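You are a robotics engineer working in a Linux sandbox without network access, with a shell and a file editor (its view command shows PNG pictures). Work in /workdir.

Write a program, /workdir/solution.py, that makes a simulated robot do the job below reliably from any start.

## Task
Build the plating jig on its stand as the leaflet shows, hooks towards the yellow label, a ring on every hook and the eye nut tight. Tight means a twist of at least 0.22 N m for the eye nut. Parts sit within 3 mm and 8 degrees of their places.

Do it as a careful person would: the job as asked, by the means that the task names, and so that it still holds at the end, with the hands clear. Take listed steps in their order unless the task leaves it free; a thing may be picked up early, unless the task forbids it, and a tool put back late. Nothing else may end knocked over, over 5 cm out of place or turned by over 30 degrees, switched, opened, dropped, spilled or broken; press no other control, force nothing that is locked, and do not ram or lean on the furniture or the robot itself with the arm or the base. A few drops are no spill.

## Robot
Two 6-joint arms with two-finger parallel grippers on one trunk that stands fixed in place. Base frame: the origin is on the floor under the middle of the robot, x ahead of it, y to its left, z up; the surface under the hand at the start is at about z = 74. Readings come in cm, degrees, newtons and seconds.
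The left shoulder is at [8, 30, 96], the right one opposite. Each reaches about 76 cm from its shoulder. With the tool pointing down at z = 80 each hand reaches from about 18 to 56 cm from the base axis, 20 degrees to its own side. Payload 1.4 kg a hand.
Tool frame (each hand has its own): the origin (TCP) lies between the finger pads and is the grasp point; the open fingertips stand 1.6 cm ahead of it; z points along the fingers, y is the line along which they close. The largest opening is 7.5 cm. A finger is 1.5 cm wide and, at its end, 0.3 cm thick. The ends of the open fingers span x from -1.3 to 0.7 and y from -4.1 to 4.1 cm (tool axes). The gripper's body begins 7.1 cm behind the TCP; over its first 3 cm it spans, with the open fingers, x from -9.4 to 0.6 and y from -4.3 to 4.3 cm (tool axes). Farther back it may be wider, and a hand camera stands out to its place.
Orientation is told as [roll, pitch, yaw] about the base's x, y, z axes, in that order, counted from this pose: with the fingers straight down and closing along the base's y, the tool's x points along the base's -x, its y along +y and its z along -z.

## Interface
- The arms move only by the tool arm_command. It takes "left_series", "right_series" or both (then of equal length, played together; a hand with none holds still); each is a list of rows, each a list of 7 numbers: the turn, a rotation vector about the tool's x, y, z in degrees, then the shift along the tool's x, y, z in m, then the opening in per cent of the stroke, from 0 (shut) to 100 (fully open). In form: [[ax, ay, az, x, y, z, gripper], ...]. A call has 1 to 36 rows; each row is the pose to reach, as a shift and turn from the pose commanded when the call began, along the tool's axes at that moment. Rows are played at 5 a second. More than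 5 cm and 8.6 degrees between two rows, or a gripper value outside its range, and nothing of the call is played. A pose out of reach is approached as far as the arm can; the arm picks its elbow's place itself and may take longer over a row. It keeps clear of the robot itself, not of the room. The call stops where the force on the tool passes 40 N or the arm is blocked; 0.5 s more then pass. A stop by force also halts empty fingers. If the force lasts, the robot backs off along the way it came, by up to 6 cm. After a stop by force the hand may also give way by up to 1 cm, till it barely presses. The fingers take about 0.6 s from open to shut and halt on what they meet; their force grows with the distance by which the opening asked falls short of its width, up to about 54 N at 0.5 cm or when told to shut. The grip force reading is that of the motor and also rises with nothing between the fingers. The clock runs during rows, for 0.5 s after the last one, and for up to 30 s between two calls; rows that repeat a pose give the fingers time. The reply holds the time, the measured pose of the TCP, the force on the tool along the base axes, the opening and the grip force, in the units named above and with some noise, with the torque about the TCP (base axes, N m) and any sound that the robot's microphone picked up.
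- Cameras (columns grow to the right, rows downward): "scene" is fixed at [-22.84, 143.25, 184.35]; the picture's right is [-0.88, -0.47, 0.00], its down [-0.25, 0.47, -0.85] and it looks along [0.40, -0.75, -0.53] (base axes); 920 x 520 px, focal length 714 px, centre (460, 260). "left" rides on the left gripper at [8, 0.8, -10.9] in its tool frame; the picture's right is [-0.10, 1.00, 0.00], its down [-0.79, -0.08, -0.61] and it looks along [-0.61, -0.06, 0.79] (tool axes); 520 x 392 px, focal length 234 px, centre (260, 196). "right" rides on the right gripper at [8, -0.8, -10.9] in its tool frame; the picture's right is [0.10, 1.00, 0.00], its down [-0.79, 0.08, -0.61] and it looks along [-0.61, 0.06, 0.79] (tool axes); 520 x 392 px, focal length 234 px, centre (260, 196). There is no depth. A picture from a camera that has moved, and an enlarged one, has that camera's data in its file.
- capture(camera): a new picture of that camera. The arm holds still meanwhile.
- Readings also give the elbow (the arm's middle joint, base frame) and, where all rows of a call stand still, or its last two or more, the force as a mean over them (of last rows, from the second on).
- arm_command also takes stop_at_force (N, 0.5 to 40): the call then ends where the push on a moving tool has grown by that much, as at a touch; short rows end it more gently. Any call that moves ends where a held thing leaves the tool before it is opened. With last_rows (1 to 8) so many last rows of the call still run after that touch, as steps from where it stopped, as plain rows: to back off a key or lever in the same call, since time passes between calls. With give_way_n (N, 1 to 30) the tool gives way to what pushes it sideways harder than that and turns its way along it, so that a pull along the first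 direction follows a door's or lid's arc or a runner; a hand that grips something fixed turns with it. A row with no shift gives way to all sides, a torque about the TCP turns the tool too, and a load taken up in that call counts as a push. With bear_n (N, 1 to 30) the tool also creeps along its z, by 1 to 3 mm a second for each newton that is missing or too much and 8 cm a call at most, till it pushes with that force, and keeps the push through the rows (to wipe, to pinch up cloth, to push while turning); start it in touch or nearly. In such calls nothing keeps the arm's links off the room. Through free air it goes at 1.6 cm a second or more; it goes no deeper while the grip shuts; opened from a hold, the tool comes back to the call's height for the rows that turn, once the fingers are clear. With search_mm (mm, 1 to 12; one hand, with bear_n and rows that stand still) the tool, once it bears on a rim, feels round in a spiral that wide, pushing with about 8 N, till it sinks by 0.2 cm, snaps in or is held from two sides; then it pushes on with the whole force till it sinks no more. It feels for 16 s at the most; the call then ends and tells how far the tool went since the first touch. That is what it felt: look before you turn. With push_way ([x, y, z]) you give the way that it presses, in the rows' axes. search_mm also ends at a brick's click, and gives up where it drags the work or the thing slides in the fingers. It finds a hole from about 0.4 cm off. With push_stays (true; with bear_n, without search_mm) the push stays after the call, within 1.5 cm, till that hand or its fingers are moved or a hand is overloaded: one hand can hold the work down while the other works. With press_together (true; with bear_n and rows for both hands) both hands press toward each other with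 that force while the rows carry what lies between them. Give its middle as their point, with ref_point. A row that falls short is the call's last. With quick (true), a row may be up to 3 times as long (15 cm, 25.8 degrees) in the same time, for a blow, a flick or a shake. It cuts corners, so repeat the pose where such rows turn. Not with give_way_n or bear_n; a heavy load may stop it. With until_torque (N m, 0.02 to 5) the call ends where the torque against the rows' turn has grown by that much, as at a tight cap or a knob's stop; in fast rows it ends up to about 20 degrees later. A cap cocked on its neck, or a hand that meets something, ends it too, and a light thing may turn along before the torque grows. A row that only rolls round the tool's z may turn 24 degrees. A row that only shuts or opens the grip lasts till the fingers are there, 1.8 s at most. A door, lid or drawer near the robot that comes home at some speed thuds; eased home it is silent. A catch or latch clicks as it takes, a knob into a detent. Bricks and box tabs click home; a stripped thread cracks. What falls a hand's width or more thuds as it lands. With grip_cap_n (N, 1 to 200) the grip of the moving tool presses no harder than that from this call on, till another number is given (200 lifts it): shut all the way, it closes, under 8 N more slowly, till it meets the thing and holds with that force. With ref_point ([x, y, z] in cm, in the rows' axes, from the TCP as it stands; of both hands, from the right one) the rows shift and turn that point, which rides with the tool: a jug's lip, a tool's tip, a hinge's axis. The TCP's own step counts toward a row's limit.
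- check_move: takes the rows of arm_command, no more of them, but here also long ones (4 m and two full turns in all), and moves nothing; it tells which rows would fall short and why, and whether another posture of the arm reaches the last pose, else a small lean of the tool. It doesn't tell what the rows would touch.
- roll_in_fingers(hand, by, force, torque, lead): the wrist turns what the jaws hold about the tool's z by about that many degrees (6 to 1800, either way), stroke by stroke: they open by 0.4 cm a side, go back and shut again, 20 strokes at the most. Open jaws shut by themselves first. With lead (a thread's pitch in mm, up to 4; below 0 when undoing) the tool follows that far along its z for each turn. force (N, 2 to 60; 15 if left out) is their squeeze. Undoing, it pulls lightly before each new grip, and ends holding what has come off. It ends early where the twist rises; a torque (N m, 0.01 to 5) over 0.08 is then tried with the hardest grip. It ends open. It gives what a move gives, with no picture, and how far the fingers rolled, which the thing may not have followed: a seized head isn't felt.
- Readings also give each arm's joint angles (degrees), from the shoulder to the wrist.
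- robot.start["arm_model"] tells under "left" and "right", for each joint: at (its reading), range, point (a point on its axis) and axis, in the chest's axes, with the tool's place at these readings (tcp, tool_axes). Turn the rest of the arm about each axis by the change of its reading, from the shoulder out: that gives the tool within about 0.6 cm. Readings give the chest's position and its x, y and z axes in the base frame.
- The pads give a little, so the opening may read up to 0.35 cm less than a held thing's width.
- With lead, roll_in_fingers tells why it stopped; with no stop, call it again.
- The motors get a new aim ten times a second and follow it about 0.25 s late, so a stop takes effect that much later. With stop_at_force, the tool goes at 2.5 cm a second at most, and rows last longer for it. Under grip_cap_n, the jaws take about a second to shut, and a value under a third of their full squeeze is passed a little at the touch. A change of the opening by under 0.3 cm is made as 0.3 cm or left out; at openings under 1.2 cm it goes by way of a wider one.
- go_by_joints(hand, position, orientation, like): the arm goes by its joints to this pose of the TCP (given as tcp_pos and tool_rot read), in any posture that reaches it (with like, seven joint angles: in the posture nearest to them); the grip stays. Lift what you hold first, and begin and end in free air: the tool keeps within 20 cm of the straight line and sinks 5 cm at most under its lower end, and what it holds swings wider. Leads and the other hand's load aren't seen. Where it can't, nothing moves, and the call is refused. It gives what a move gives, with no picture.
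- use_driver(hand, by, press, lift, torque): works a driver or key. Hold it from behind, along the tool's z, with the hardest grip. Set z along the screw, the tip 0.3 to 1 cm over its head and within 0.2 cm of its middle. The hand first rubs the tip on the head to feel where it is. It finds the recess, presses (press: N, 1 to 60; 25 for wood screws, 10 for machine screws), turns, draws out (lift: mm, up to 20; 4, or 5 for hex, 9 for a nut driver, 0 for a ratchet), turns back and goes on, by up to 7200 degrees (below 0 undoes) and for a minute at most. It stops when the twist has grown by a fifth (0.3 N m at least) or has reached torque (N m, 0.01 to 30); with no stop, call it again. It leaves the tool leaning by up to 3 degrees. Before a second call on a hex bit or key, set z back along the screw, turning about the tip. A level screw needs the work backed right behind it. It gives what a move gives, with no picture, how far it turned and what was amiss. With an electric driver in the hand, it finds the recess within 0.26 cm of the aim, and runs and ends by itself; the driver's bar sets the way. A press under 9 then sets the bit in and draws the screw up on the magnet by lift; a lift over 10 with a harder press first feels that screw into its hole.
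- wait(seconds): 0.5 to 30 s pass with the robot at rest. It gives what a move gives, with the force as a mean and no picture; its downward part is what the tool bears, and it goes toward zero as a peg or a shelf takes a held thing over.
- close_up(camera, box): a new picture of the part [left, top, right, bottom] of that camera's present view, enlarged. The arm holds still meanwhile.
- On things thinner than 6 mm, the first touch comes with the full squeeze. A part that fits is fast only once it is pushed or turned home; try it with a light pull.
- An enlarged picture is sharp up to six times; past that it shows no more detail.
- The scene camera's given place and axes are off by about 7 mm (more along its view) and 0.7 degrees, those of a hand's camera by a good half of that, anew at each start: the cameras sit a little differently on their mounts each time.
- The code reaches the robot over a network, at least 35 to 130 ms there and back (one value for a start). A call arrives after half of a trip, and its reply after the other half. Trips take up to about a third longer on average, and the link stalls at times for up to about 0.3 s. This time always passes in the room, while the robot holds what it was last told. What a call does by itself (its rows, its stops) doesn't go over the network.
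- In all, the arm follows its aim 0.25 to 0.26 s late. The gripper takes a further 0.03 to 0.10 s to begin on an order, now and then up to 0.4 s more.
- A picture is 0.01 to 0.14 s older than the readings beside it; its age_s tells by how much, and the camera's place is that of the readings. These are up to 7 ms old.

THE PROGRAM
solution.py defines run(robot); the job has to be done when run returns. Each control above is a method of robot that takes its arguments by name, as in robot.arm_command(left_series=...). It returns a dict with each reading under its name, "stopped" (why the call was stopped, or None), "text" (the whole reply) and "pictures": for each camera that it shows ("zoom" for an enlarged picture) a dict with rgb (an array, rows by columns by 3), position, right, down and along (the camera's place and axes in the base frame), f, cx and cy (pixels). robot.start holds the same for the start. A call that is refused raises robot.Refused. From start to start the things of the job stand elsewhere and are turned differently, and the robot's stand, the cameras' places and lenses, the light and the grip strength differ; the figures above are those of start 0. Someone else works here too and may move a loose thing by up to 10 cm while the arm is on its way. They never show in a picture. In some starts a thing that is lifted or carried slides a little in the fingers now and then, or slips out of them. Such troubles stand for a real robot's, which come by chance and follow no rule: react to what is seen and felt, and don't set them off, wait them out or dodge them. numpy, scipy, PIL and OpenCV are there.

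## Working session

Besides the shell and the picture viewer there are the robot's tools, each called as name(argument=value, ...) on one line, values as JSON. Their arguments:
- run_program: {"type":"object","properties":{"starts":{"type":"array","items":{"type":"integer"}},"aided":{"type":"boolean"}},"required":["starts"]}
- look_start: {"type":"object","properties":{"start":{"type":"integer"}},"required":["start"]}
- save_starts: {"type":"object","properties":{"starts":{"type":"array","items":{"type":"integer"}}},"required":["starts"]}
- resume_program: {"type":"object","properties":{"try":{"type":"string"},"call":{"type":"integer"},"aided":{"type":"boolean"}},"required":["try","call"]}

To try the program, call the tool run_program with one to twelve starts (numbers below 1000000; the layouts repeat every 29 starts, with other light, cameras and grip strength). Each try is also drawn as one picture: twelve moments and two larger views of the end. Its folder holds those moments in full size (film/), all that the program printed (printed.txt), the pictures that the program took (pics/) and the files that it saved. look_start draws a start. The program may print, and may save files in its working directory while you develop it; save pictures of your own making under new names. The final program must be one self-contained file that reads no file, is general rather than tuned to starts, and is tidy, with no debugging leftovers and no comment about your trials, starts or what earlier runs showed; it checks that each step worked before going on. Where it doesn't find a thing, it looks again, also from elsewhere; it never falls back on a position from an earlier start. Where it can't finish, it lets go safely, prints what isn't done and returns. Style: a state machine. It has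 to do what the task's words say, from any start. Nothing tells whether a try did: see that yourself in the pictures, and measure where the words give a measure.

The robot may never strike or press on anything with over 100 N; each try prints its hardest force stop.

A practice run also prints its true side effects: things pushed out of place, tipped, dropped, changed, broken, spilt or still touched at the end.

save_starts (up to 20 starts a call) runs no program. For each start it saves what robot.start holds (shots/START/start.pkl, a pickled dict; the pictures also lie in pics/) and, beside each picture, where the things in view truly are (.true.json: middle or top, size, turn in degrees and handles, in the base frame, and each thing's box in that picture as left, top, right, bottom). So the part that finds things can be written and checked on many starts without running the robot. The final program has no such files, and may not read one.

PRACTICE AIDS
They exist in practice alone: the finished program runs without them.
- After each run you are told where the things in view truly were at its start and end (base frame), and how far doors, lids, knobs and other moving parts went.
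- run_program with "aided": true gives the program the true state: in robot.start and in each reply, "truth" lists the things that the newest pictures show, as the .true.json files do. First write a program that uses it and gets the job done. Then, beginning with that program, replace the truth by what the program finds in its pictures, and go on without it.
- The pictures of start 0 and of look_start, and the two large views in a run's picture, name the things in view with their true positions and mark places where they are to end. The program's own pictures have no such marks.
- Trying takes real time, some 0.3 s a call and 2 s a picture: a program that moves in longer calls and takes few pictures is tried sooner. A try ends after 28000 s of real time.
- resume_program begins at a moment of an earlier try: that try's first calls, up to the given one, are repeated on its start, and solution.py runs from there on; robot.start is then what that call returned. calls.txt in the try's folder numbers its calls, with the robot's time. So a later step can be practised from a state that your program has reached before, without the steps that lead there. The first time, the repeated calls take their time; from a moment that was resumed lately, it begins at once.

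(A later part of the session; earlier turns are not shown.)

```bash
cd /workdir; cat src/e_bench.py
```

```text
# ---------------------------------------------------------------- finding things

ON_TABLE = spread(0.7, 0.7, 0, 0, 0, 8.0)
LEVEL = spread(0, 0, 0.04, 0.15, 0.15, 0)
ANYWHERE = spread(4.0, 4.0, 0, 0, 0, 5.0)
FIXED = spread(0.4, 0.4, 0.05, 0.1, 0.1, 0.7)
IN_SLOT = spread(0.15, 0.08, 0.04, 2.0, 7.0, 0.7)
GUESSED = {"rack": spread(0.4, 0.4, 0, 0, 0, 2.5), "leaflet": spread(1.5, 3.0, 0.5, 0.5, 2.0, 5.0),
           "nut": spread(0.7, 0.7, 0, 0, 0, 24.0)}
WANTED = {"stand": 1, "leaflet": 1, "tube": 3, "bar": 3, "nut": 1, "washer": 1, "rack": 1}
LEAST_LIKENESS = {"rack": 0.15, "leaflet": 0.4, **dict.fromkeys(RING_KINDS, 0.5)}
FACING_ROBOT = ("stand", "leaflet", "rack")
PROPPED_UP = spread(0.3, 0.3, 0.4, 8.0, 8.0, 0)
TIP_ALLOWANCE = 0.5
PARKED = np.array([-30.0, -45, 120, 72, 90, 0])


def resting(kind, fallen=False):
    """Poses in which a kind of thing rests on a level at z = 0."""
    flat = [shift(z=0.21) @ turn("y", 90)]
    upright = {"tube": [shift(z=TUBE_LENGTH / 2)], "washer": [shift(z=WASHER_HEIGHT / 2)]}
    toppled = {"tube": [shift(z=1.4) @ turn("x", 90)], "nut": [shift(z=1.2) @ turn("y", 101)],
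               "bar": [shift(z=HUB_HEIGHT) @ turn("x", 180), shift(z=1.4) @ turn("y", 90)]}
    poses = flat if kind in RING_KINDS else upright.get(kind, [np.eye(4)])
    return poses + toppled.get(kind, []) if fallen else poses


def hook_evidence(view, T):
    """How clearly bare metal shows where the hooks of a bar at T would be, and not beside them."""
    points = np.array([[(x, place + aside, z) for place in HOOK_PLACES for x, z in HOOK_PROFILE[1:4]]
                       for aside in (0, -1.0, 1.0)])
    metal = lookup(view.paint_map("steel", 1), view.project(carry(T, points)))
    return np.mean(metal[0] - metal[1:].mean(0))


def unexplained(view, pixels, known):
    """Those of the pixels that look at the table's level, with no known thing in the way."""
    ground = view.on_level(pixels, TABLE)
    pixels = pixels[(ground[:, 0] > 15) & (np.linalg.norm(ground - view.eye, axis=1) < 150)]
    for shape, T in known:
        pixels = pixels[np.isinf(first_hits(view, pixels, shape, T)).all(1)]
    return pixels


class Template:
    """Points on a resting thing that show its paints, and points beside it that should not."""

    steps = (1.0, 0.6, 0.4, 0.25, 0.15, 0)

    def __init__(self, kind, rest):
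        self.kind, self.rest = kind, rest
        parts = [(SHAPES[ring], T) for ring, T in RING_SLOTS[::-1]] if kind == "rack" else [(SHAPES[kind], rest)]
        inner, paints = [], []
        for shape, T in parts:
            for points, paint in shape.pieces:
                count = 1 if paint == "mirror" else int(6 + np.ptp(points, axis=0).max())
                mix = RANDOM.dirichlet(np.full(len(points), 0.12 if count > 1 else 50), count)
                inner += list(carry(T, 0.9 * mix @ points + 0.1 * points.mean(0)))
                paints += ["steel" if paint == "mirror" else paint] * count
            if shape.wire:
                line = carry(T, shape.wire[0][::3])
                line = line[line[:, 2] > 2.6] if kind == "rack" else line
                inner, paints = inner + list(line), paints + [shape.wire[2]] * len(line)
        self.inner, self.paints = np.array(inner), np.array(paints)
        self.source = np.repeat(np.arange(len(inner)), 12)
        room = 0.4 + parts[0][0].slim
        outer = self.inner[self.source] + RANDOM.normal(size=(len(self.source), 3)) * room * [1.5, 1.5, 0.5]
        distance = np.min([shape.distance(carry(inverse(T), outer)) for shape, T in parts], 0)
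        beside = RANDOM.permutation(np.flatnonzero((distance > 0.7 * room) & (outer[:, 2] > 0)))[:len(inner) + 20]
        self.outer, self.source = outer[beside], self.source[beside]

    def likeness(self, view, places):
        """How well the picture matches at each place: x, y and yaw on the table."""
        T = shift(places[:, 0], places[:, 1], TABLE) @ turn("z", places[:, 2])
        inner, outer = view.project(carry(T, self.inner)), view.project(carry(T, self.outer))
        score = np.zeros(len(places))
        for paint in set(self.paints):
            image, own = view.paint_map(paint, 1), self.paints == paint
            weight = 0.25 if paint == "steel" and self.kind == "bar" else 1.0
            seen = (lookup(image, inner[:, own]) * view.inside(inner[:, own], 0)).mean(1)
            score += weight * (seen - lookup(image, outer[:, own[self.source]]).mean(1))
        if self.kind in FACING_ROBOT:
            return score / len(set(self.paints))
        return score * (0.4 + 0.6 * ramp(lookup(view.paint_map("table", 8), outer).mean(1), 0.1, 0.4))

    def seeds(self, view, known):
        """Places that would explain pixels of the first paint."""
        paint = self.paints[0]
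        shown = view.paint_map(paint, 1) > 0.5
        if self.kind not in FACING_ROBOT:
            shown &= view.paint_map(paint, 16) < 0.7
        pixels = unexplained(view, RANDOM.permutation(np.argwhere(shown))[:6000, ::-1] + 0.5, known)
        if len(pixels) < 5:
            return np.zeros((0, 3))
        _, cell, crowd = np.unique(pixels // 12, axis=0, return_inverse=True, return_counts=True)
        chance = (0.1 + lookup(view.paint_map("table", 16), pixels[None])[0]) / crowd[cell.ravel()] ** 0.7
        pixels = RANDOM.choice(pixels, 2500, p=chance / chance.sum())
        anchors = RANDOM.choice(self.inner[self.paints == paint], len(pixels))
        widest = {"stand": 12, "rack": 12, "leaflet": 35}.get(self.kind, 180)
        yaws = RANDOM.uniform(-widest, widest, len(pixels))
        middles = view.on_level(pixels, TABLE + anchors[:, 2:]) - carry(turn("z", yaws), anchors[:, None])[:, 0]
        return np.c_[middles[:, :2], yaws]

    def guesses(self, view, known):
        """Likely poses, best first, where no known thing shows."""
        places, sway = self.seeds(view, known), 40 / SHAPES[self.kind].radius
        for size in self.steps if len(places) else ():
            score = self.likeness(view, places) - (places[:, 0] < 15) - (places[:, 0] > 95)
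            places, score, best = places[np.argsort(-score)], np.sort(score)[::-1], []
            while len(places) and len(best) < 8 and score[0] > 0.15:
                best.append(places[0])
                far = np.linalg.norm(places[:, :2] - places[0, :2], axis=1) > 2.0
                places, score = places[far], score[far]
            if not best:
                return []
            places = np.repeat(best, 80, 0) + RANDOM.normal(size=(80 * len(best), 3)) * size * [1, 1, sway]
            if self.kind == "bar":
                places[::3, 2] += 180
            places = np.vstack([best, places])
            if size == 0:
                good = self.likeness(view, np.array(best)) > LEAST_LIKENESS.get(self.kind, 0.28)
                return [shift(x, y, TABLE) @ turn("z", yaw) @ self.rest for x, y, yaw in np.array(best)[good]]
        return []


class RingTemplate(Template):
    """A lying ring mirrors its surroundings; it is told by the sharp edges on both sides of its wire."""

    steps = (0.2, 0.12, 0.06, 0)

    def __init__(self, kind, rest):
        self.kind, self.rest, self.line = kind, rest, carry(rest, SHAPES[kind].wire[0][::3])

    def seeds(self, view, known):
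        pixels = unexplained(view, block(*(np.arange(12.0, size - 12, 4) for size in view.size), (0,))[:, :2], known)
        middles = view.on_level(pixels, TABLE)[:, :2]
        yaws = range(0, 120, 12) if self.kind == "triangle ring" else [0]
        places = [np.c_[middles, np.full(len(middles), yaw)] for yaw in yaws if len(middles)]
        return np.vstack([np.zeros((0, 3))] + [each[np.argsort(-self.likeness(view, each))[:200]] for each in places])

    def likeness(self, view, places):
        points = carry(shift(places[:, 0], places[:, 1], TABLE) @ turn("z", places[:, 2]), self.line)
        pixels, depth = view.project(points), np.maximum(view.local(points)[..., 2:], 2)
        normals = unit(np.roll(pixels, 1, 1) - np.roll(pixels, -1, 1))[..., ::-1] * [-1, 1]
        half = normals * SHAPES[self.kind].wire[1] * view.focal / depth
        return np.mean([view.inside(rim) / (1 + (view.edge_distance(rim, normals) / 2) ** 2)
                        for rim in (pixels + half, pixels - half)], (0, 2))


class LeafletTemplate(Template):
    """The leaflet is told by its foot: paper above, table before it, and no paper beside it."""

    def __init__(self, kind, rest):
        self.kind, self.rest, lean = kind, rest, turn("y", 30)
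        self.inner = carry(lean, block((0,), np.linspace(-19.5, 19.5, 27), (0.6, 2.0)))
        self.paints = np.full(len(self.inner), "paper")
        self.face = carry(lean, block((0,), (-20, -10, 0, 10, 20), np.linspace(3, 29, 8)))
        self.beside = carry(lean, block((0,), (-23, 23), np.linspace(1, 12, 6)))
        self.before = block((-1.5,), np.linspace(-19.5, 19.5, 27), (0,))

    def likeness(self, view, places):
        T = shift(places[:, 0], places[:, 1], TABLE) @ turn("z", places[:, 2])

        def shown(points, paint):
            pixels = view.project(carry(T, points))
            return lookup(view.paint_map(paint, 4), pixels) * view.inside(pixels, 0)

        foot = shown(self.inner, "paper").reshape(len(T), -1, 2).mean(2) * shown(self.before, "table")
        return foot.mean(1) + 0.4 * (shown(self.face, "paper").mean(1) - shown(self.beside, "paper").mean(1))


@lru_cache(maxsize=None)
def templates(kind, fallen):
    style = RingTemplate if kind in RING_KINDS else LeafletTemplate if kind == "leaflet" else Template
    return [style(kind, rest) for rest in resting(kind, fallen)]


class Route:
    """Seeks a free way in joint angles, with random trees that grow from both of its ends."""

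    sweep = np.array([1, 1, 0.8, 0.5, 0.4, 0.25])

    def __init__(self, bench, hand, goal):
        self.bench, self.hand, self.ends = bench, hand, np.array([hand.joints, goal])
        self.room_at_ends = bench.clearance(hand, self.ends, loaded=True)

    def advance(self, a, b, margin=1.5):
        """How far the arm gets from a straight towards b; near the ends of the way less room will do."""
        way = np.linspace(a, b, int(np.abs(b - a) @ self.sweep / 1.2) + 2)
        needed = np.minimum((self.room_at_ends - 0.15 + 0.08 * cdist(way, self.ends)).min(1), margin)
        for first in range(0, len(way), 24):
            tight = self.bench.clearance(self.hand, way[first:first + 24], loaded=True) < needed[first:first + 24]
            if tight.any():
                return way[max(first + tight.argmax() - 3, 0)]
        return b

    def targets(self, count):
        """Postures to grow towards: the tool drawn up and back from either end, and others, ever farther afield."""
        hand, share = self.hand, RANDOM.uniform(-0.2, 1.2, (count, 1)).clip(0, 1)
        joints = self.ends[0] + share * (self.ends[1] - self.ends[0])
        retreats = RANDOM.uniform((-16, -10, 0), (2, 10, 26), (count, 3)) * RANDOM.uniform(0.3, 1, (count, 1))
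        joints[::2] = hand.solve(shift(*retreats.T) @ hand.frames(joints)[-1])[0][::2]
        widths = np.linspace(10, 50, count) * RANDOM.uniform(0, 1, count)
        joints = np.clip(joints + widths[:, None] * RANDOM.normal(size=(count, 6)), *(USABLE + [5, -5]).T)
        same, spare = hand.solve(hand.frames(joints)[-1])
        joints = joints[(spare > 1) & (np.abs(same - joints).max(1) < 1) & (np.abs(joints[:, 0]) < 100)]
        return joints[self.bench.clearance(hand, joints, loaded=True) > 2.5] if len(joints) else joints

    def grow(self, tree, target):
        """Extends the nearest branch of a tree towards the target; returns the new branch."""
        branch = min(tree, key=lambda branch: np.abs(branch[-1] - target) @ self.sweep)
        tree.append(branch + [self.advance(branch[-1], target)])
        return tree[-1]

    def shortened(self, way):
        """The way backwards, with its corners cut where that leaves ample room."""
        way, short = [each for a, b in zip(way, way[1:]) for each in (a, (a + b) / 2)] + way[-1:], []
        while way:
            short.append(way.pop())
            way = way[:next((k + 1 for k, point in enumerate(way[:-2])
                             if self.advance(short[-1], point, 2.4) is point), len(way))]
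        return [point for before, point, after in zip([np.inf] + short, short, short[1:] + [np.inf])
                if not np.allclose(before + after, 2 * point)]

    def find(self):
        """The waypoints after the start, or None."""
        start, goal = self.ends
        if self.advance(start, goal) is goal:
            return self.ends[1:]
        trees = [[start]], [[goal]]
        for count, target in enumerate(self.targets(500)):
            side = count % 2
            mine = self.grow(trees[side], target)
            theirs = self.grow(trees[1 - side], mine[-1])
            if theirs[-1] is mine[-1]:
                way = mine + theirs[-2::-1]
                for _ in range(4 + side):
                    way = self.shortened(way)
                return np.array(way[1:])
        return None


class Bench:
    """The two hands, the things on the table, and looking and moving among them.

    While a ring changes hands, giver holds the true shapes of the giving arm, so that the other can come close.
    While later steps are weighed, foreseen holds the room that the finished jig will take.
    """

    def __init__(self, robot):
        self.belief, self.things, self.giver, self.edges = Belief(), [], [], None
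        self.surveyed, self.foreseen = False, []
        self.hands = [Hand(robot, self.belief, side) for side in SIDES]
        self.chest = shift(*robot.start["chest position"]) @ shift(6)
        self.hands[0].partner, self.hands[1].partner = self.hands[::-1]
        for hand in self.hands:
            view = View(hand.first_picture, hand.camera, hand.cast)
            self.learn_cast(hand, view)
            self.fit_fingers(hand, view)

    def nearer_first(self, y):
        return self.hands[::1 if y > 5 else -1]

    def all_of(self, kind):
        return [thing for thing in self.things if thing.kind == kind and not thing.lost]

    def solids(self, *left_out):
        return [(thing.shape, thing.world()) for thing in self.things if not thing.lost and thing not in left_out]

    def hiders(self, *left_out):
        return self.solids(*left_out) + [part for hand in self.hands for part in hand.parts()]

    def known(self, fallen):
        """Shapes that explain what a picture shows; a fallen part may lie on the rack or on the stand's plate."""
        stands, racks = (self.all_of(kind) * fallen for kind in ("stand", "rack"))
        return self.hiders(*stands, *racks) + [(POST, stand.world()) for stand in stands]

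    # ------------------------------------------------------------ looking

    def learn_cast(self, hand, view):
        seen, cast = colour_cast(view)
        if seen > hand.wood_seen:
            hand.wood_seen, hand.cast, view.cast, view.maps = seen, cast, cast, {}

    def fit_fingers(self, hand, view):
        shape, T = hand.parts()[0]
        fit = Fit(view, shape, T, self.solids(), self.belief.relative(hand.tool, hand.camera, T[:3, 3])[1])
        if fit.quality > 0.7 and fit.surprise < 25:
            self.belief.absorb(hand.tool, hand.camera, fit)

    def trial(self, view, thing):
        view.refresh()
        T = thing.world()
        return Fit(view, thing.shape, T, self.hiders(thing), self.belief.relative(thing, view.frame, T[:3, 3])[1])

    def fit(self, view, thing, least=0.5, fewest=14):
        """Fits a thing in a picture, with more and more of its slack if need be, and takes the best fit in.

        Returns whether that fit was good, or None if too little of the thing shows.
        """
        saved, tries, T = self.belief.covariance, [], thing.world()
        edge_on = thing.kind in RING_KINDS and thing.support() == "hand" and abs(unit(T[:3, 3] - view.eye) @ T[:3, 0]) < 0.4
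        for share in (0, 1) if thing.guessed else (0, 0.3, 0.7) if edge_on else (0, 1, 2.5):
            self.belief.covariance = saved.copy()
            thing.stir(share)
            for hand in self.hands:
                self.belief.loosen(hand.tool, hand.wobble() * 3 * share ** 2 * (view.frame is hand.camera))
            fit = self.trial(view, thing)
            merit = (fit.quality - 0.04 * share) * (fit.count >= fewest + 18 * share and fit.surprise < 20)
            tries.append((merit, fit, self.belief.covariance))
            if merit > 0.74 or fit.count < fewest / 2:
                break
        merit, fit, self.belief.covariance = max(tries, key=lambda each: each[0])
        thing.last_fit = fit
        if merit < max(least, 0.58 * (thing.kind in RING_KINDS)):
            self.belief.covariance = saved
            return False if fit.count >= fewest else None
        if thing.guessed:
            self.belief.loosen(thing, in_own_axes(ANYWHERE, pose(thing.T[:3, :3], (0, 0, 0))))
            thing.guessed = False
        self.belief.absorb(thing, view.frame, fit)
        return True

    def zoom_box(self, hand, points, margin):
        """The part of a hand's picture that holds the points with a margin in cm; None if that is all of it."""
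        view = View(hand.first_picture, hand.camera, hand.cast)
        pixels = view.project(points)
        pad = margin * view.focal / np.maximum(view.local(points)[:, 2:], 5)
        low, high = np.clip((pixels - pad).min(0), 0, view.size), np.clip((pixels + pad).max(0), 0, view.size)
        size = view.size * max(((high - low) / view.size).max(), 1 / 5)
        corner = np.clip((low + high - size) / 2, 0, view.size - size)
        return None if size[0] > 0.85 * view.size[0] else np.r_[corner, corner + size].round().astype(int).tolist()

    def look(self, hand, things, points=None, margin=1.2):
        """One enlarged picture of the things (or of these points), and for each whether it was there."""
        if points is None:
            points = np.vstack([thing.corners() for thing in things])
        view = hand.picture(self.zoom_box(hand, points, margin))
        return [self.fit(view, thing) for thing in things]

    def look_at(self, hand, thing):
        """Looks at a thing together with what it rests on; says whether it was there."""
        if isinstance(thing.parent, Thing):
            return self.look(hand, [thing.parent, thing], thing.corners(), 2.5)[1]
        return self.look(hand, [thing])[0]

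    def missing(self):
        counts = dict(WANTED, **{kind: 4 for kind in RING_KINDS if self.all_of("rack")})
        return [kind for kind, count in counts.items() if len(self.all_of(kind)) < count]

    def scan(self, hand, points, fallen):
        """A wide picture refits what is known and is searched for what is missing; rings need a closer one."""
        wide = hand.picture()
        self.learn_cast(hand, wide)
        for thing in self.all_of("stand") + self.all_of("bar") + self.all_of("tube"):
            thing.stir(0.15)
            self.fit(wide, thing, 0.7, 40)
        for kind in self.missing():
            view = hand.picture(self.zoom_box(hand, points, 9.0)) if kind in RING_KINDS else wide
            for template in templates(kind, fallen):
                view.refresh()
                guesses = template.guesses(view, self.known(fallen)) if kind in self.missing() else []
                for seen in [inverse(view.camera) @ T for T in guesses[:5]]:
                    if kind in self.missing():
                        self.try_guess(hand, view, template, hand.camera.world() @ seen, fallen)

    def try_guess(self, hand, view, template, T, fallen):
        """Accepts a guessed thing if its outline fits, also in an enlarged picture, and if it has room."""
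        view.refresh()
        kind, rest = template.kind, template.rest
        ground = T @ inverse(rest)
        levels = TABLE + np.array([0, RACK_FLOOR, PLATE_TOP, RACK_TOP] if fallen else [0])
        places = [shift(*view.on_level(view.project(ground[:3, 3]), level)) @ turn("z", azimuth_of(ground[:, 0])) @ rest
                  for level in levels]
        T = next((place for place in places if not self.crowded(kind, place)), None)
        if T is None:
            return
        propped = T is not places[0]
        doubt, slack = (in_own_axes(each + propped * PROPPED_UP, rest)
                        for each in (LEVEL + GUESSED.get(kind, ON_TABLE), ON_TABLE))
        saved, known = self.belief.snapshot(), list(self.things)
        twins = [thing for thing in self.all_of(kind) if thing.parent is None and apart(thing.world(), T)[0] < 4]
        thing = twins[0] if twins else Thing(self.belief, kind, None, T, doubt)
        thing.put(None, T, doubt, FIXED if kind in FACING_ROBOT else slack)
        thing.guessed, thing.propped = True, propped
        self.things += [] if twins else [thing]
        found = self.confirm_rack(hand, thing) if kind == "rack" else self.confirm(hand, view, thing)
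        if not found or (not propped and self.crowded(kind, thing.world(), thing)):
            self.things = known
            self.belief.restore(saved)

    def crowded(self, kind, T, *left_out):
        """Whether a thing at T would stand in another."""
        balls = np.array([[0, 0, 0.3, 0.8]]) if kind in FACING_ROBOT else load_balls(kind)
        return any((shape.distance(carry(inverse(place) @ T, balls[:, :3])) - balls[:, 3]).min() < -0.3
                   for shape, place in self.solids(*left_out))

    def confirm(self, hand, view, thing):
        view.refresh()
        T = thing.world()
        if thing.kind in FACING_ROBOT:
            return self.fit(view, thing, 0.65, 60)
        shown, whole = (len(outline(view, thing.shape, T, others, 2.0)[0]) for others in (self.hiders(thing), []))
        if shown < 0.7 * whole or view.inside(view.project(carry(T, thing.shape.corners)), 0).mean() < 0.8:
            return False
        if whole > 100 and self.trial(view, thing).quality < 0.45:
            return False
        view = hand.picture(self.zoom_box(hand, carry(T, thing.shape.corners), 1.2))
        if thing.kind == "bar":
            seen = self.trial(view, thing).pose
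            lead = hook_evidence(view, seen) - hook_evidence(view, seen @ turn("z", 180))
            if abs(lead) < 0.15:
                return False
            thing.T = T @ turn("z", 180 * (lead < 0))
        return self.fit(view, thing, 0.62)

    def confirm_rack(self, hand, rack):
        """The rack's slots look alike, so it is also fitted whole slots away from the guess."""
        view = hand.picture(self.zoom_box(hand, rack.corners(), 3.0))
        self.things += [Thing(self.belief, kind, rack, slot, IN_SLOT) for kind, slot in RING_SLOTS]
        options = []
        for T in rack.T @ shift(np.array([0, -1, 1]) * SLOT_PITCH):
            rack.T = T
            options.append((self.trial(view, rack).quality, T))
        rack.T = max(options, key=lambda option: option[0])[1]
        return view.inside(view.project(rack.corners())).mean() > 0.7 and self.fit(view, rack, 0.72, 300)

    # ------------------------------------------------------------ keeping clear

    def clearance(self, hand, joints, opening=None, left_out=(), loaded=False, alone=False):
        """Least room, up to 3 cm, round arm and hand (and load, if asked) at each set of joint angles."""
        frames = hand.frames(np.atleast_2d(joints))
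        balls = hand_balls(hand.sign)
        if loaded and hand.load is not None:
            carried = load_balls(hand.load.kind)
            balls = np.vstack([balls, np.c_[carry(hand.load.T, carried[:, :3]), carried[:, 3:]]])
        opening = np.reshape(max(hand.width, hand.opening) if opening is None else opening, (-1, 1, 1))
        centres = carry(frames[-1], balls[:, :3]) + opening / 2 * balls[:, 5:] * frames[-1][:, None, :3, 1]
        centres = np.concatenate([centres] + [carry(frames[k], part[:, :3]) for k, part in ARM_BALLS.items()], 1)
        sizes = np.vstack([balls[:, 3:5]] + [part[:, 3:5] for part in ARM_BALLS.values()]).sum(1)
        radii = np.broadcast_to(sizes, centres.shape[:2])
        room = np.minimum(centres[..., 2] - TABLE - radii + TIP_ALLOWANCE * (sizes < 0.25), 3.0)
        low, high = centres.min((0, 1)) - 9, centres.max((0, 1)) + 9
        still = self.solids(hand.load, *left_out) + [(TRUNK, self.chest)] + self.unknown_space() + self.foreseen
        for (shape, T), reach in [(each, radii) for each in still] + [(each, radii + 0.6) for each in self.giver]:
            corners = carry(T, shape.corners)
            if np.all(corners.max(0) > low) and np.all(corners.min(0) < high):
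                local = carry(inverse(T), centres)
                near = (np.abs(local - shape.middle) - shape.corners[-1] + shape.middle).max(-1) < reach + room
                if near.any():
                    room[near] = np.minimum(room[near], shape.distance(local[near]) - reach[near])
        if not (alone or self.giver):
            theirs = hand.partner.bulk()
            gaps = (cdist(centres.reshape(-1, 3), theirs[:, :3]) - theirs[:, 3]).min(1)
            room = np.minimum(room, gaps.reshape(room.shape) - radii)
        return room.min(1)

    def unknown_space(self):
        """Room that may hold tall things which have not been found yet."""
        depth = 41 if not self.all_of("stand") else 58 if not self.all_of("leaflet") else None
        fog = [] if depth is None else [(FOG, shift(depth, 0, TABLE))]
        return [] if self.surveyed else fog + [(MIST, shift(z=TABLE))]

    def make_room(self, hand, poses):
        """Parks the other hand if it is in the way at any of these tool poses."""
        joints = hand.solve(np.asarray(poses))[0]
        if np.any(self.clearance(hand, joints, loaded=True) < self.clearance(hand, joints, loaded=True, alone=True)):
            self.park(hand.partner)

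    def travel(self, hand, T, insist=True):
        """Takes a hand to T through free air; if it insists, the other hand gives way."""
        goal, spare = hand.solve(T)
        if spare < 0:
            raise Trouble("a pose is out of reach")
        path = Route(self, hand, goal).find()
        if path is None and insist and not self.giver:
            self.park(hand.partner)
            path = Route(self, hand, goal).find()
        if path is None:
            raise Trouble("there is no free way")
        for way in (path, path[-1:]):
            if not hand.follow(way, 1.0 if hand.load is None else 0.8):
                raise Trouble(f"the arm did not get there: {hand.reply['stopped'] or 'out of its reach'}")
            distance, angle = apart(hand.pose(), hand.frames(goal)[-1])
            hand.adrift |= distance > 0.6 or angle > 1.8
            if not hand.adrift:
                break

    def park(self, hand):
        if np.abs(PARKED - hand.joints).max() > 5:
            self.travel(hand, hand.frames(PARKED)[-1], insist=False)

    def go_and_see(self, hand, points, distances, elevations, azimuths=None, left_out=(), alone=False):
        """Takes a camera to the nearest free place from which the points show; says whether there is one."""
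        count, target = 400, points.mean(0)
        if azimuths is None:
            azimuths = azimuth_of(target - hand.origin[:3, 3]) + np.array([-50, 50])
        limits = np.array([azimuths, elevations, distances], float)
        azimuth, elevation, distance = RANDOM.uniform(*limits.T, (count, 3)).T
        eyes = target - (turn("z", azimuth) @ turn("y", elevation))[:, :3, 0] * distance[:, None]
        poses = shift(*eyes.T) @ pointing(azimuth, 68 - elevation) @ shift(*-hand.camera.T[:3, 3])
        blockers = self.solids(*left_out) + ([] if alone else hand.partner.parts())

        def shows(eye, shapes):
            depths = [shape.depths(carry(inverse(T), eye), (points - eye) @ T[:3, :3]).min(1) for shape, T in shapes]
            return np.mean(np.min(depths + [np.ones(len(points))], 0) > 0.97) > 0.7

        view = View(hand.first_picture, hand.camera, hand.cast)
        sight = target - view.eye
        now = *bearing(sight), np.linalg.norm(sight)
        if (np.all(np.abs(now - limits.mean(1)) < np.ptp(limits, axis=1) / 2 + 3) and view.local(target)[2] > 0
                and view.inside(view.project(points), 30).all() and shows(view.eye, blockers + hand.parts())):
            return True
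        joints, spare = hand.solve(poses)
        usable = np.flatnonzero(spare > 5)
        usable = usable[np.argsort(np.abs(joints[usable] - hand.joints).max(1))][:100]
        for k in usable[self.clearance(hand, joints[usable], alone=alone) > 2.5] if len(usable) else []:
            if shows(eyes[k], blockers):
                try:
                    if alone:
                        self.make_room(hand, [poses[k]])
                    self.travel(hand, poses[k], insist=alone)
                except Slip:
                    raise
                except Trouble as trouble:
                    print(f"going to look: {trouble}")
                    return False
                return True
        return False
```

```bash
cd /workdir; cat src/c_vision.py
```

```text
# ---------------------------------------------------------------- pictures

WOOD = np.array([0.21, 0.33, 5.05])
SHARP, DIRECTIONS = ("steel", "brass", "mirror", "wood"), 16
PAINTS = {
    "green": lambda red, warm, light: ramp(-red, 0.05, 0.35),
    "yellow": lambda red, warm, light: ramp(warm - 1.5 * red, 0.25, 0.6) * ramp(red, -0.1, 0),
    "copper": lambda red, warm, light: ramp(red, 0.29, 0.43) * ramp(warm - 1.5 * red, 0.35, 0.15),
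    "grey": lambda red, warm, light: ramp(warm, 0.25, 0.1) * ramp(red, -0.25, -0.12),
    "finger": lambda red, warm, light: ramp(warm, 0.3, 0.15) * ramp(light, 4.9, 4.4),
    "paper": lambda red, warm, light: ramp(warm, 0.22, 0.12) * ramp(red, -0.12, -0.05) * ramp(light, 4.9, 5.15),
    "steel": lambda red, warm, light: ramp(warm + red, 0.6, 0.3) * ramp(red, -0.25, -0.12),
    "brass": lambda red, warm, light: ramp(warm, 0.55, 0.85),
    "table": lambda red, warm, light: ramp(abs(red - 0.22), 0.16, 0.1) * ramp(abs(warm - 0.38), 0.24, 0.16),
}


class View:
    """One picture, with the frame of its camera and the camera's colour cast."""

    def __init__(self, picture, frame, cast):
        self.rgb, self.frame, self.cast = picture["rgb"].astype(np.float32), frame, cast
        self.focal, self.centre = picture["f"], np.array([picture["cx"], picture["cy"]])
        self.size = np.array(self.rgb.shape[1::-1])
        self.maps = {}
        self.refresh()

    def refresh(self):
        self.camera = self.frame.world()
        self.eye = self.camera[:3, 3]

    def local(self, points):
        return (points - self.eye) @ self.camera[:3, :3]

    def project(self, points):
        local = self.local(points)
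        return self.centre + self.focal * local[..., :2] / np.maximum(local[..., 2:], 0.5)

    def rays(self, pixels):
        flat = (pixels - self.centre) / self.focal
        return np.concatenate([flat, np.ones(flat.shape[:-1] + (1,))], -1) @ self.camera[:3, :3].T

    def on_level(self, pixels, z):
        rays = self.rays(pixels)
        return self.eye + rays * (z - self.eye[2]) / np.minimum(rays[..., 2:], -1e-3)

    def inside(self, pixels, border=4):
        return np.all((pixels > border) & (pixels < self.size - border), -1)

    def colour(self, rgb):
        """Redness, warmth and lightness, with the camera's cast taken out."""
        r, g, b = np.moveaxis(np.log(rgb + 6), -1, 0)
        return r - g - self.cast[0], g - b - self.cast[1], (r + g + b) / 3 - self.cast[2]

    def paint_map(self, paint, blur=0):
        if (paint, blur) not in self.maps:
            if blur:
                self.maps[paint, blur] = cv2.GaussianBlur(self.paint_map(paint), (0, 0), blur / 2)
            else:
                self.maps[paint, blur] = PAINTS[paint](*self.colour(self.rgb)).astype(np.float32)
        return self.maps[paint, blur]

    def edge_maps(self):
        """Sharp edges of any colour: their strength, their direction, and the distance to them by direction."""
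        if "edges" not in self.maps:
            down, right = np.gradient(cv2.GaussianBlur(np.sqrt(self.rgb + 6), (0, 0), 0.8), axis=(0, 1))
            slope = np.sqrt((down ** 2 + right ** 2).sum(2))
            angle = np.arctan2(2 * (down * right).sum(2), (right ** 2 - down ** 2).sum(2)) / 2
            grid, across = np.dstack(np.indices(slope.shape)[::-1]) + 0.5, np.dstack([np.cos(angle), np.sin(angle)])
            beside = [[lookup(slope, grid + k * way * across) for way in (1, -1)] for k in (1, 3)]
            strength = (slope - np.mean(beside[1], 0)) / (0.025 + 0.6 * np.percentile(slope, 30))
            crest = (slope >= np.max(beside[0], 0)) & (strength > 1) & (slope > 1.3 * np.min(beside[1], 0))
            labels = cv2.connectedComponents(np.uint8(crest))[1]
            crest &= np.bincount(labels.ravel(), np.minimum(strength, 5).ravel())[labels] > 30
            distances = [cv2.distanceTransform(np.uint8(~(crest & (np.cos(2 * (angle - way)) > 0.84))), cv2.DIST_L2, 3)
                         for way in np.arange(DIRECTIONS) * math.pi / DIRECTIONS]
            self.maps["edges"] = strength, angle, np.array(distances)
        return self.maps["edges"]

    def edge_distance(self, pixels, normals):
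        """Distance in pixels to the nearest sharp edge that has about this normal."""
        way = np.round(np.arctan2(normals[..., 1], normals[..., 0]) * DIRECTIONS / math.pi).astype(int) % DIRECTIONS
        column, row = np.moveaxis(np.clip(pixels, 0, self.size - 1).astype(int), -1, 0)
        return self.edge_maps()[2][way, row, column]

    def slopes(self, points, normals, origin):
        """How the points move along their normals in the picture, per step of their thing about the origin."""
        local = self.local(points)
        gradient = np.c_[normals, -(normals * local[:, :2]).sum(1) / local[:, 2]] * self.focal / local[:, 2:]
        gradient = gradient @ self.camera[:3, :3].T
        return np.c_[gradient, np.cross(points - origin, gradient)]


def lookup(image, pixels):
    pixels = (pixels - 0.5).astype(np.float32)
    return cv2.remap(image, pixels[..., 0], pixels[..., 1], cv2.INTER_LINEAR, borderMode=cv2.BORDER_REPLICATE)


def colour_cast(view):
    """How many samples of the table's wood show, and the camera's cast that they give."""
    pixels = view.project(block(np.arange(28, 62.0), np.arange(-25, 60.0), (TABLE,)))
    pixels = pixels[view.inside(pixels)]
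    if len(pixels) < 300:
        return 0, view.cast
    red, warm, light = view.colour(lookup(view.rgb, pixels[None])[0])
    wood = (red > 0.08) & (red < 0.5) & (warm > 0.15) & (warm < 0.7) & (light > 4.2)
    if wood.sum() < 200:
        return 0, view.cast
    return wood.sum(), np.median([red[wood], warm[wood], light[wood]], 1) - WOOD + view.cast


def first_hits(view, pixels, shape, T):
    """Depth at which each pixel's ray meets each part of a shape."""
    rays, to_middle = view.rays(pixels), carry(T, shape.middle) - view.eye
    near = np.linalg.norm(np.cross(unit(rays), to_middle), axis=1) < shape.radius
    depths = np.full((len(pixels), len(shape.paints)), np.inf)
    if near.any():
        depths[near] = shape.depths((view.eye - T[:3, 3]) @ T[:3, :3], rays[near] @ T[:3, :3])
    return depths


def outline(view, shape, T, others, gap=6.0):
    """Points of a shape's outline that should show in the picture, their picture normals and their paints."""
    ends, outward, owner = shape.rim((view.eye - T[:3, 3]) @ T[:3, :3])
    ends, outward = carry(T, ends), outward @ T[:3, :3].T
    pixels = view.project(ends)
    lengths = np.linalg.norm(np.diff(np.clip(pixels, -view.size, 2 * view.size), axis=1)[:, 0], axis=1)
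    enlarged = view.focal > 20 * view.local(ends[:, 0])[:, 2]
    lengths *= np.isin(shape.paints[owner], [*PAINTS, "wood"]) | (shape.paints[owner] == "mirror") & enlarged
    counts = np.diff(np.r_[0, np.round(np.cumsum(np.minimum(lengths / gap, 120)))]).astype(int)
    which = np.repeat(np.arange(len(counts)), counts)
    share = (np.arange(len(which)) - (np.cumsum(counts) - counts)[which] + 0.5) / counts[which]
    along = ends[which, 1] - ends[which, 0]
    points = ends[which, 0] + along * share[:, None]
    shown = view.inside(view.project(points)) & (view.local(points)[:, 2] > 2)
    which, along, points = which[shown], along[shown], points[shown]
    pixels, depth, owner = view.project(points), view.local(points)[:, 2:], owner[which]
    normals = unit(view.project(points + along * 1e-3) - pixels)[:, ::-1] * [-1, 1]
    normals *= np.sign(((view.project(points + 1e-3 * outward[which]) - pixels) * normals).sum(1))[:, None]
    paints, count = shape.paints[owner], len(points)
    probes = np.vstack([pixels - 1.5 * normals, pixels + 3.0 * normals])
    clear = np.ones(count, bool)
    for index, (other, place) in enumerate([(shape, T)] + others):
        hits = first_hits(view, probes, other, place)
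        if index == 0:
            hits[np.arange(count), owner] = np.inf
            hits[count + np.flatnonzero(owner < len(shape.pieces)), owner[owner < len(shape.pieces)]] = np.inf
        alike = np.isfinite(hits[count:]) & (paints[:, None] == other.paints) & (other.paints != "wood")
        clear &= ~((np.minimum(hits[:count], hits[count:]) < depth - 0.1) | alike).any(1)
    return points[clear], normals[clear], paints[clear]


def find_edges(view, pixels, normals, paints, reach):
    """Where along each normal its paint ends, and how clearly."""
    offsets = np.arange(-reach - 4, reach + 5.0)
    line = pixels[:, None] + offsets[:, None] * normals[:, None]
    tangents = normals[:, None, ::-1] * [-1, 1]
    rgb = sum(lookup(view.rgb, line + k * tangents) for k in (-1, 0, 1)) / 3
    colour, painted = view.colour(rgb), np.zeros(rgb.shape[:2])
    for paint in set(paints):
        painted[paints == paint] = PAINTS[paint](*colour)[paints == paint]

    def mean_at(values, *places):
        return sum(values[:, k:k + 2 * reach + 1] for k in places) / len(places)

    jump = np.linalg.norm(mean_at(rgb, 3) - mean_at(rgb, 5), axis=2)
    score = (mean_at(painted, 1, 2, 3) - mean_at(painted, 5, 6, 7)) * (0.6 + 0.4 * ramp(jump, 0, 60))
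    places, rows = np.arange(-reach, reach + 1), np.arange(len(pixels))
    best = np.argmax(score * (1 - 0.4 * (places / (reach + 1)) ** 2), 1)
    near = rgb[rows[:, None], best[:, None] + np.arange(9)]
    change = np.maximum((-np.diff(near, axis=1) * (near[:, :2] - near[:, 7:]).mean(1)[:, None]).sum(2), 0)
    change[:, [0, -1]] = 0
    change = np.maximum(change - 0.3 * change.max(1, keepdims=True), 0)
    return places[best] + change @ (np.arange(8) - 3.5) / (change.sum(1) + 1e-9), score[rows, best]


def find_sharp_edges(view, pixels, normals, reach):
    """Where along each normal a sharp edge crosses it, and how clearly; for metal, which mirrors any colour."""
    strength, angle, _ = view.edge_maps()
    offsets, rows = np.arange(-reach - 1, reach + 2.0), np.arange(len(pixels))
    line, tangents = pixels[:, None] + offsets[:, None] * normals[:, None], normals[:, None, ::-1] * [-1, 1]
    facing = np.arctan2(normals[:, 1:], normals[:, :1])
    profile = sum(lookup(strength, line + k * tangents) for k in (-1.5, 0, 1.5)) / 3
    square = lookup(np.cos(2 * angle), line) * np.cos(2 * facing) + lookup(np.sin(2 * angle), line) * np.sin(2 * facing)
    before, here, after = profile[:, :-2], profile[:, 1:-1], profile[:, 2:]
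    score = ramp(here, 0.3, 3.0) * ramp(square[:, 1:-1], 0.5, 0.8) * (here >= np.maximum(before, after))
    best = np.argmax(score * (1 - 0.6 * (offsets[1:-1] / (reach + 1)) ** 2), 1)
    peak = (after - before) / np.maximum(2 * (2 * here - before - after), 1e-6)
    return offsets[best + 1] + np.clip(peak[rows, best], -0.5, 0.5), score[rows, best]


def stepped(T, step, origin):
    """T after a step in world axes about the origin."""
    R = rotation(step[3:])
    return pose(R, origin - R @ origin + step[:3]) @ T


def paint_rater(view, points, normals, paints, origin):
    """Rates steps of an outline by the paint inside it against the paint outside, or by sharp edges along it."""
    def rate(steps, scale):
        pixels = view.project(points + steps[:, None, :3] + np.cross(steps[:, None, 3:], points - origin))
        score = np.zeros(len(steps))
        for paint in set(paints):
            k = paints == paint
            if paint in SHARP:
                score += (1 / (1 + (view.edge_distance(pixels[:, k], normals[k]) / min(scale, 5)) ** 2)).sum(1)
            else:
                image = view.paint_map(paint, 2 ** int(math.log2(scale)))
                inner, outer = (lookup(image, pixels[:, k] + sign * scale * normals[k]) for sign in (-1, 1))
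                score += (inner - outer).sum(1)
        return score / len(points)
    return rate


def wire_rater(view, shape, T, others):
    """Rates steps of a shiny wire by the sharp edges along both its sides, and a little by its paint."""
    line, thickness, paint = shape.wire
    line = line @ T[:3, :3].T
    grid = block(*(np.arange(3.0, size, 6) for size in view.size), (0,))[:, :2]
    near = np.linalg.norm(np.cross(unit(view.rays(grid)), T[:3, 3] - view.eye), axis=1) < shape.radius
    nearest = np.full(len(grid), 1e3)
    for other, place in others:
        nearest[near] = np.minimum(nearest[near], first_hits(view, grid[near], other, place).min(1))
    nearest = cv2.erode(nearest.reshape(-1, len(set(grid[:, 1]))).T.astype(np.float32), np.ones((2, 2)))

    def rate(steps, scale):
        points = line @ np.swapaxes(Rotation.from_rotvec(steps[:, 3:]).as_matrix(), 1, 2) + steps[:, None, :3] + T[:3, 3]
        pixels, depth = view.project(points), view.local(points)[..., 2]
        along = np.roll(pixels, 1, 1) - np.roll(pixels, -1, 1)
        normals, half = unit(along)[..., ::-1] * [-1, 1], (thickness * view.focal / np.maximum(depth, 2))[..., None]
        weights, image, score = np.sqrt(np.linalg.norm(along, axis=2)), view.paint_map(paint, 2), 0
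        for side in (normals, -normals):
            rim = pixels + half * side
            fits = 1 / (1 + (view.edge_distance(rim, normals) / scale) ** 2)
            fits += 0.3 * (lookup(image, pixels + 0.5 * half * side) - lookup(image, rim + (1.5 + scale) * side))
            shown = view.inside(rim) & (lookup(nearest, rim / 6) > depth - 0.3)
            score += (np.where(shown, fits, 0.55) * weights).sum(1) / weights.sum(1)
        return score
    return rate


def coarse_step(view, shape, T, others, prior):
    """Random search, within the prior, for the step that lays the outline on its borders in the picture."""
    origin = T[:3, 3]
    points, normals, paints = outline(view, shape, T, others)
    picked = RANDOM.permutation(len(points))[:130]
    if len(picked) < 8:
        return np.zeros(6)
    points, normals, paints = points[picked], normals[picked], paints[picked]
    root = np.linalg.cholesky(prior)
    slopes = view.slopes(points, normals, origin) @ root
    stiffness = slopes.T @ slopes / len(points)
    doubt = math.sqrt(np.trace(stiffness))
    if doubt < 1.0:
        return np.zeros(6)
    slim = shape.slim * view.focal / np.median(view.local(points)[:, 2])
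    scale, kept = max(min(doubt / 1.5, slim), 1.5), 12
    if shape.pieces:
        rate = paint_rater(view, points, normals, paints, origin)
    else:
        rate, scale, kept = wire_rater(view, shape, T, others), min(scale, 4.0), 30
    tries = RANDOM.normal(size=(int(np.clip(400 * doubt / scale, 400, 2000)), 6)) * 1.3
    tries[0] = 0
    for _ in range(4 + int(math.log2(scale))):
        best = tries[np.argsort(0.008 * (tries ** 2).sum(1) - rate(tries @ root.T, scale))[:kept]]
        jitter = np.linalg.cholesky(np.linalg.inv(3 * np.eye(6) + stiffness / (0.7 * scale) ** 2))
        tries = np.vstack([best, np.repeat(best, 20, 0) + RANDOM.normal(size=(20 * kept, 6)) @ jitter.T])
        scale = max(scale * 0.6, 1.5)
    return root @ best[0]


class Fit:
    """A shape's outline fitted to a picture, starting from a pose T with a prior on steps about its origin.

    The shape's own errors put a floor under the result's certainty, most of all along the line of sight.
    """

    def __init__(self, view, shape, T, others, prior):
        origin, self.quality, self.count, self.surprise = T[:3, 3], 0.0, 0, 0.0
        floor = spread(0.01, 0.1) + np.pad(np.outer(*[0.01 * (origin - view.eye)] * 2), (0, 3))
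        self.step, self.pose = coarse_step(view, shape, T, others, prior + floor), T
        certainty = np.linalg.inv(prior + floor)
        for reach in (5, 4, 3, 2) if shape.pieces else (3, 3, 2):
            place = stepped(T, self.step, origin)
            points, normals, paints = outline(view, shape, place, others, 5.0)
            self.count = len(points)
            if self.count < 10:
                return
            pixels, sharp, (offsets, score) = view.project(points), np.isin(paints, SHARP), np.zeros((2, self.count))
            if sharp.any():
                offsets[sharp], score[sharp] = find_sharp_edges(view, pixels[sharp], normals[sharp], reach)
            if not sharp.all():
                offsets[~sharp], score[~sharp] = find_edges(view, pixels[~sharp], normals[~sharp], paints[~sharp], reach)
            slopes = np.c_[view.slopes(points, normals, place[:3, 3]), np.ones(self.count)]
            noise = np.hypot(0.4, shape.rough * view.focal / view.local(points)[:, 2])
            base = np.zeros((7, 7))
            base[:6, :6], base[6, 6] = certainty, 1 / (0.7 * np.median(noise)) ** 2
            change = np.zeros(7)
            for _ in range(4):
                miss = offsets - slopes @ change
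                trust = (score > 0.2) / (1 + (miss / np.maximum(0.5 * reach, 1.5 * noise)) ** 2) ** 2
                weights = trust / noise ** 2 * min(1.0, 30 / (trust.sum() + 1e-9))
                total = base + slopes.T @ (slopes * weights[:, None])
                change = np.linalg.solve(total, slopes.T @ (weights * offsets) - base @ np.r_[self.step, 0])
            self.step = np.r_[self.step[:3] + change[:3],
                              rotation_vector(rotation(change[3:6]) @ rotation(self.step[3:]))]
        total = np.linalg.inv(np.linalg.inv(total)[:6, :6])
        self.pose, self.surprise = stepped(T, self.step, origin), self.step @ certainty @ self.step
        self.quality = np.mean((score > 0.2) & (np.abs(offsets - slopes @ change) < np.maximum(1.2, 1.5 * noise)))
        if not shape.pieces:
            inner = pixels - normals * 0.6 * shape.wire[1] * view.focal / view.local(points)[:, 2:]
            self.quality *= ramp(lookup(view.paint_map(shape.wire[2], 2), inner[None]).mean(), 0.1, 0.3)
        weight = 0.02 + 0.5 * ramp(self.quality, 0.45, 0.85) ** 2
        damping = weight * np.linalg.inv(np.eye(6) + weight * (total - certainty) @ floor)
        self.information, self.pull = damping @ (total - certainty), damping @ total @ self.step


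# ---------------------------------------------------------------- what is believed about the poses

def skew(v):
    return np.array([[0, -v[2], v[1]], [v[2], 0, -v[0]], [-v[1], v[0], 0]])


class Belief:
    """Covariance of the errors of all frames, six numbers each."""

    def __init__(self):
        self.frames, self.covariance = [], np.zeros((0, 0))

    def enrol(self, frame):
        frame.slots = slice(len(self.covariance), len(self.covariance) + 6)
        self.frames.append(frame)
        self.covariance = np.pad(self.covariance, (0, 6))

    def snapshot(self):
        return self.covariance.copy(), [(frame, dict(vars(frame))) for frame in self.frames]

    def restore(self, snapshot):
        self.covariance, self.frames = snapshot[0], [frame for frame, _ in snapshot[1]]
        for frame, state in snapshot[1]:
            vars(frame).update(state)

    def reset(self, frame, doubt):
        self.covariance[frame.slots] = self.covariance[:, frame.slots] = 0
        self.loosen(frame, doubt)

    def loosen(self, frame, doubt):
        self.covariance[frame.slots, frame.slots] += doubt

    def fade(self, frame, keep, doubt):
        """Lets a frame's offset fade towards zero and its covariance towards the given one."""
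        frame.T = nudge(keep * step_of(frame.T))
        self.covariance[frame.slots] *= keep
        self.covariance[:, frame.slots] *= keep
        self.loosen(frame, doubt * (1 - keep ** 2))

    def relative(self, frame, reference, origin):
        """How the errors move a frame against another, about the origin, and the covariance of that."""
        effect = frame.effect(origin) - reference.effect(origin)
        return effect, effect @ self.covariance @ effect.T + spread(0.01, 0.02)

    def absorb(self, frame, camera, fit):
        """Takes in a fit of a frame's pose against a camera."""
        T = frame.world()
        effect, prior = self.relative(frame, camera, T[:3, 3])
        posterior = np.linalg.inv(np.linalg.inv(prior) + fit.information)
        wanted = inverse(camera.world()) @ stepped(T, posterior @ fit.pull, T[:3, 3])
        gain = self.covariance @ effect.T @ np.linalg.inv(prior)
        self.covariance -= gain @ (prior - posterior) @ gain.T
        self.covariance = (self.covariance + self.covariance.T) / 2
        for _ in range(2 if np.linalg.norm(fit.step[3:]) > 0.02 else 1):
            goal, now = camera.world() @ wanted, frame.world()
            errors = gain @ np.r_[goal[:3, 3] - now[:3, 3], rotation_vector(goal[:3, :3] @ now[:3, :3].T)]
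            for each in self.frames:
                each.correct(errors[each.slots])


class Frame:
    """An uncertain pose on a parent frame; None is the world."""

    kind = "hand"

    def __init__(self, belief, parent, T, doubt):
        self.belief = belief
        belief.enrol(self)
        self.put(parent, T, doubt)

    def put(self, parent, T, doubt):
        self.parent, self.T = parent, T
        self.belief.reset(self, doubt)

    def world(self):
        return self.T if self.parent is None else self.parent.world() @ self.T

    def correct(self, errors):
        self.T = self.T @ nudge(errors)

    def own_effect(self, origin):
        T = self.world()
        R = T[:3, :3]
        return np.block([[R, skew(T[:3, 3] - origin) @ R], [np.zeros((3, 3)), R]])

    def effect(self, origin):
        """This frame's step about the origin, in world axes, per error of every frame."""
        effect = np.zeros((6, len(self.belief.covariance))) if self.parent is None else self.parent.effect(origin)
        effect[:, self.slots] = self.own_effect(origin)
        return effect


class Linkage(Frame):
    """An arm from its base to its tool; its errors are the offsets of the joint readings."""

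    def __init__(self, belief, base, sign, reading):
        self.sign, self.offsets = sign, np.zeros(6)
        super().__init__(belief, base, np.eye(4), np.diag(np.radians([1.5, 1.0, 1.5, 2.0, 2.5, 3.0]) ** 2))
        self.read(reading)

    def read(self, reading):
        self.reading = reading
        self.links = links(self.sign, reading + self.offsets)
        self.T = self.links[-1]

    def correct(self, errors):
        self.offsets = self.offsets + np.degrees(errors)
        self.read(self.reading)

    def own_effect(self, origin):
        base, senses = self.parent.world(), (-self.sign, 1, 1, 1, self.sign, self.sign)
        columns = []
        for link, axis, sense in zip(self.links, JOINT_AXES, senses):
            T = base @ link
            columns.append(np.r_[np.cross(T[:3, 3] - origin, T[:3, axis]), T[:3, axis]] * sense)
        return np.array(columns).T


class Thing(Frame):
    """A frame with a shape. Its slack tells how far it may have moved on its parent since it was last seen."""

    def __init__(self, belief, kind, parent, T, doubt):
        self.kind, self.shape, self.last_fit, self.tries = kind, SHAPES[kind], None, Counter()
        super().__init__(belief, parent, T, doubt)

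    def put(self, parent, T, doubt, slack=None):
        super().put(parent, T, doubt)
        self.slack = doubt if slack is None else slack
        self.lost = self.sought = self.guessed = self.propped = False

    def lose(self, last_seen):
        self.put(None, last_seen, spread(1.0, 10.0))
        self.lost = True

    def support(self):
        return "table" if self.parent is None else self.parent.kind

    def stir(self, share):
        self.belief.loosen(self, self.slack * share ** 2)

    def corners(self):
        return carry(self.world(), self.shape.corners)


def in_own_axes(doubt, T):
    """A covariance of steps in a parent's frame, as one of steps of the thing at T."""
    back = T[:3, :3].T
    adjoint = np.block([[back, -back @ skew(T[:3, 3])], [np.zeros((3, 3)), back]])
    return adjoint @ doubt @ adjoint.T
```

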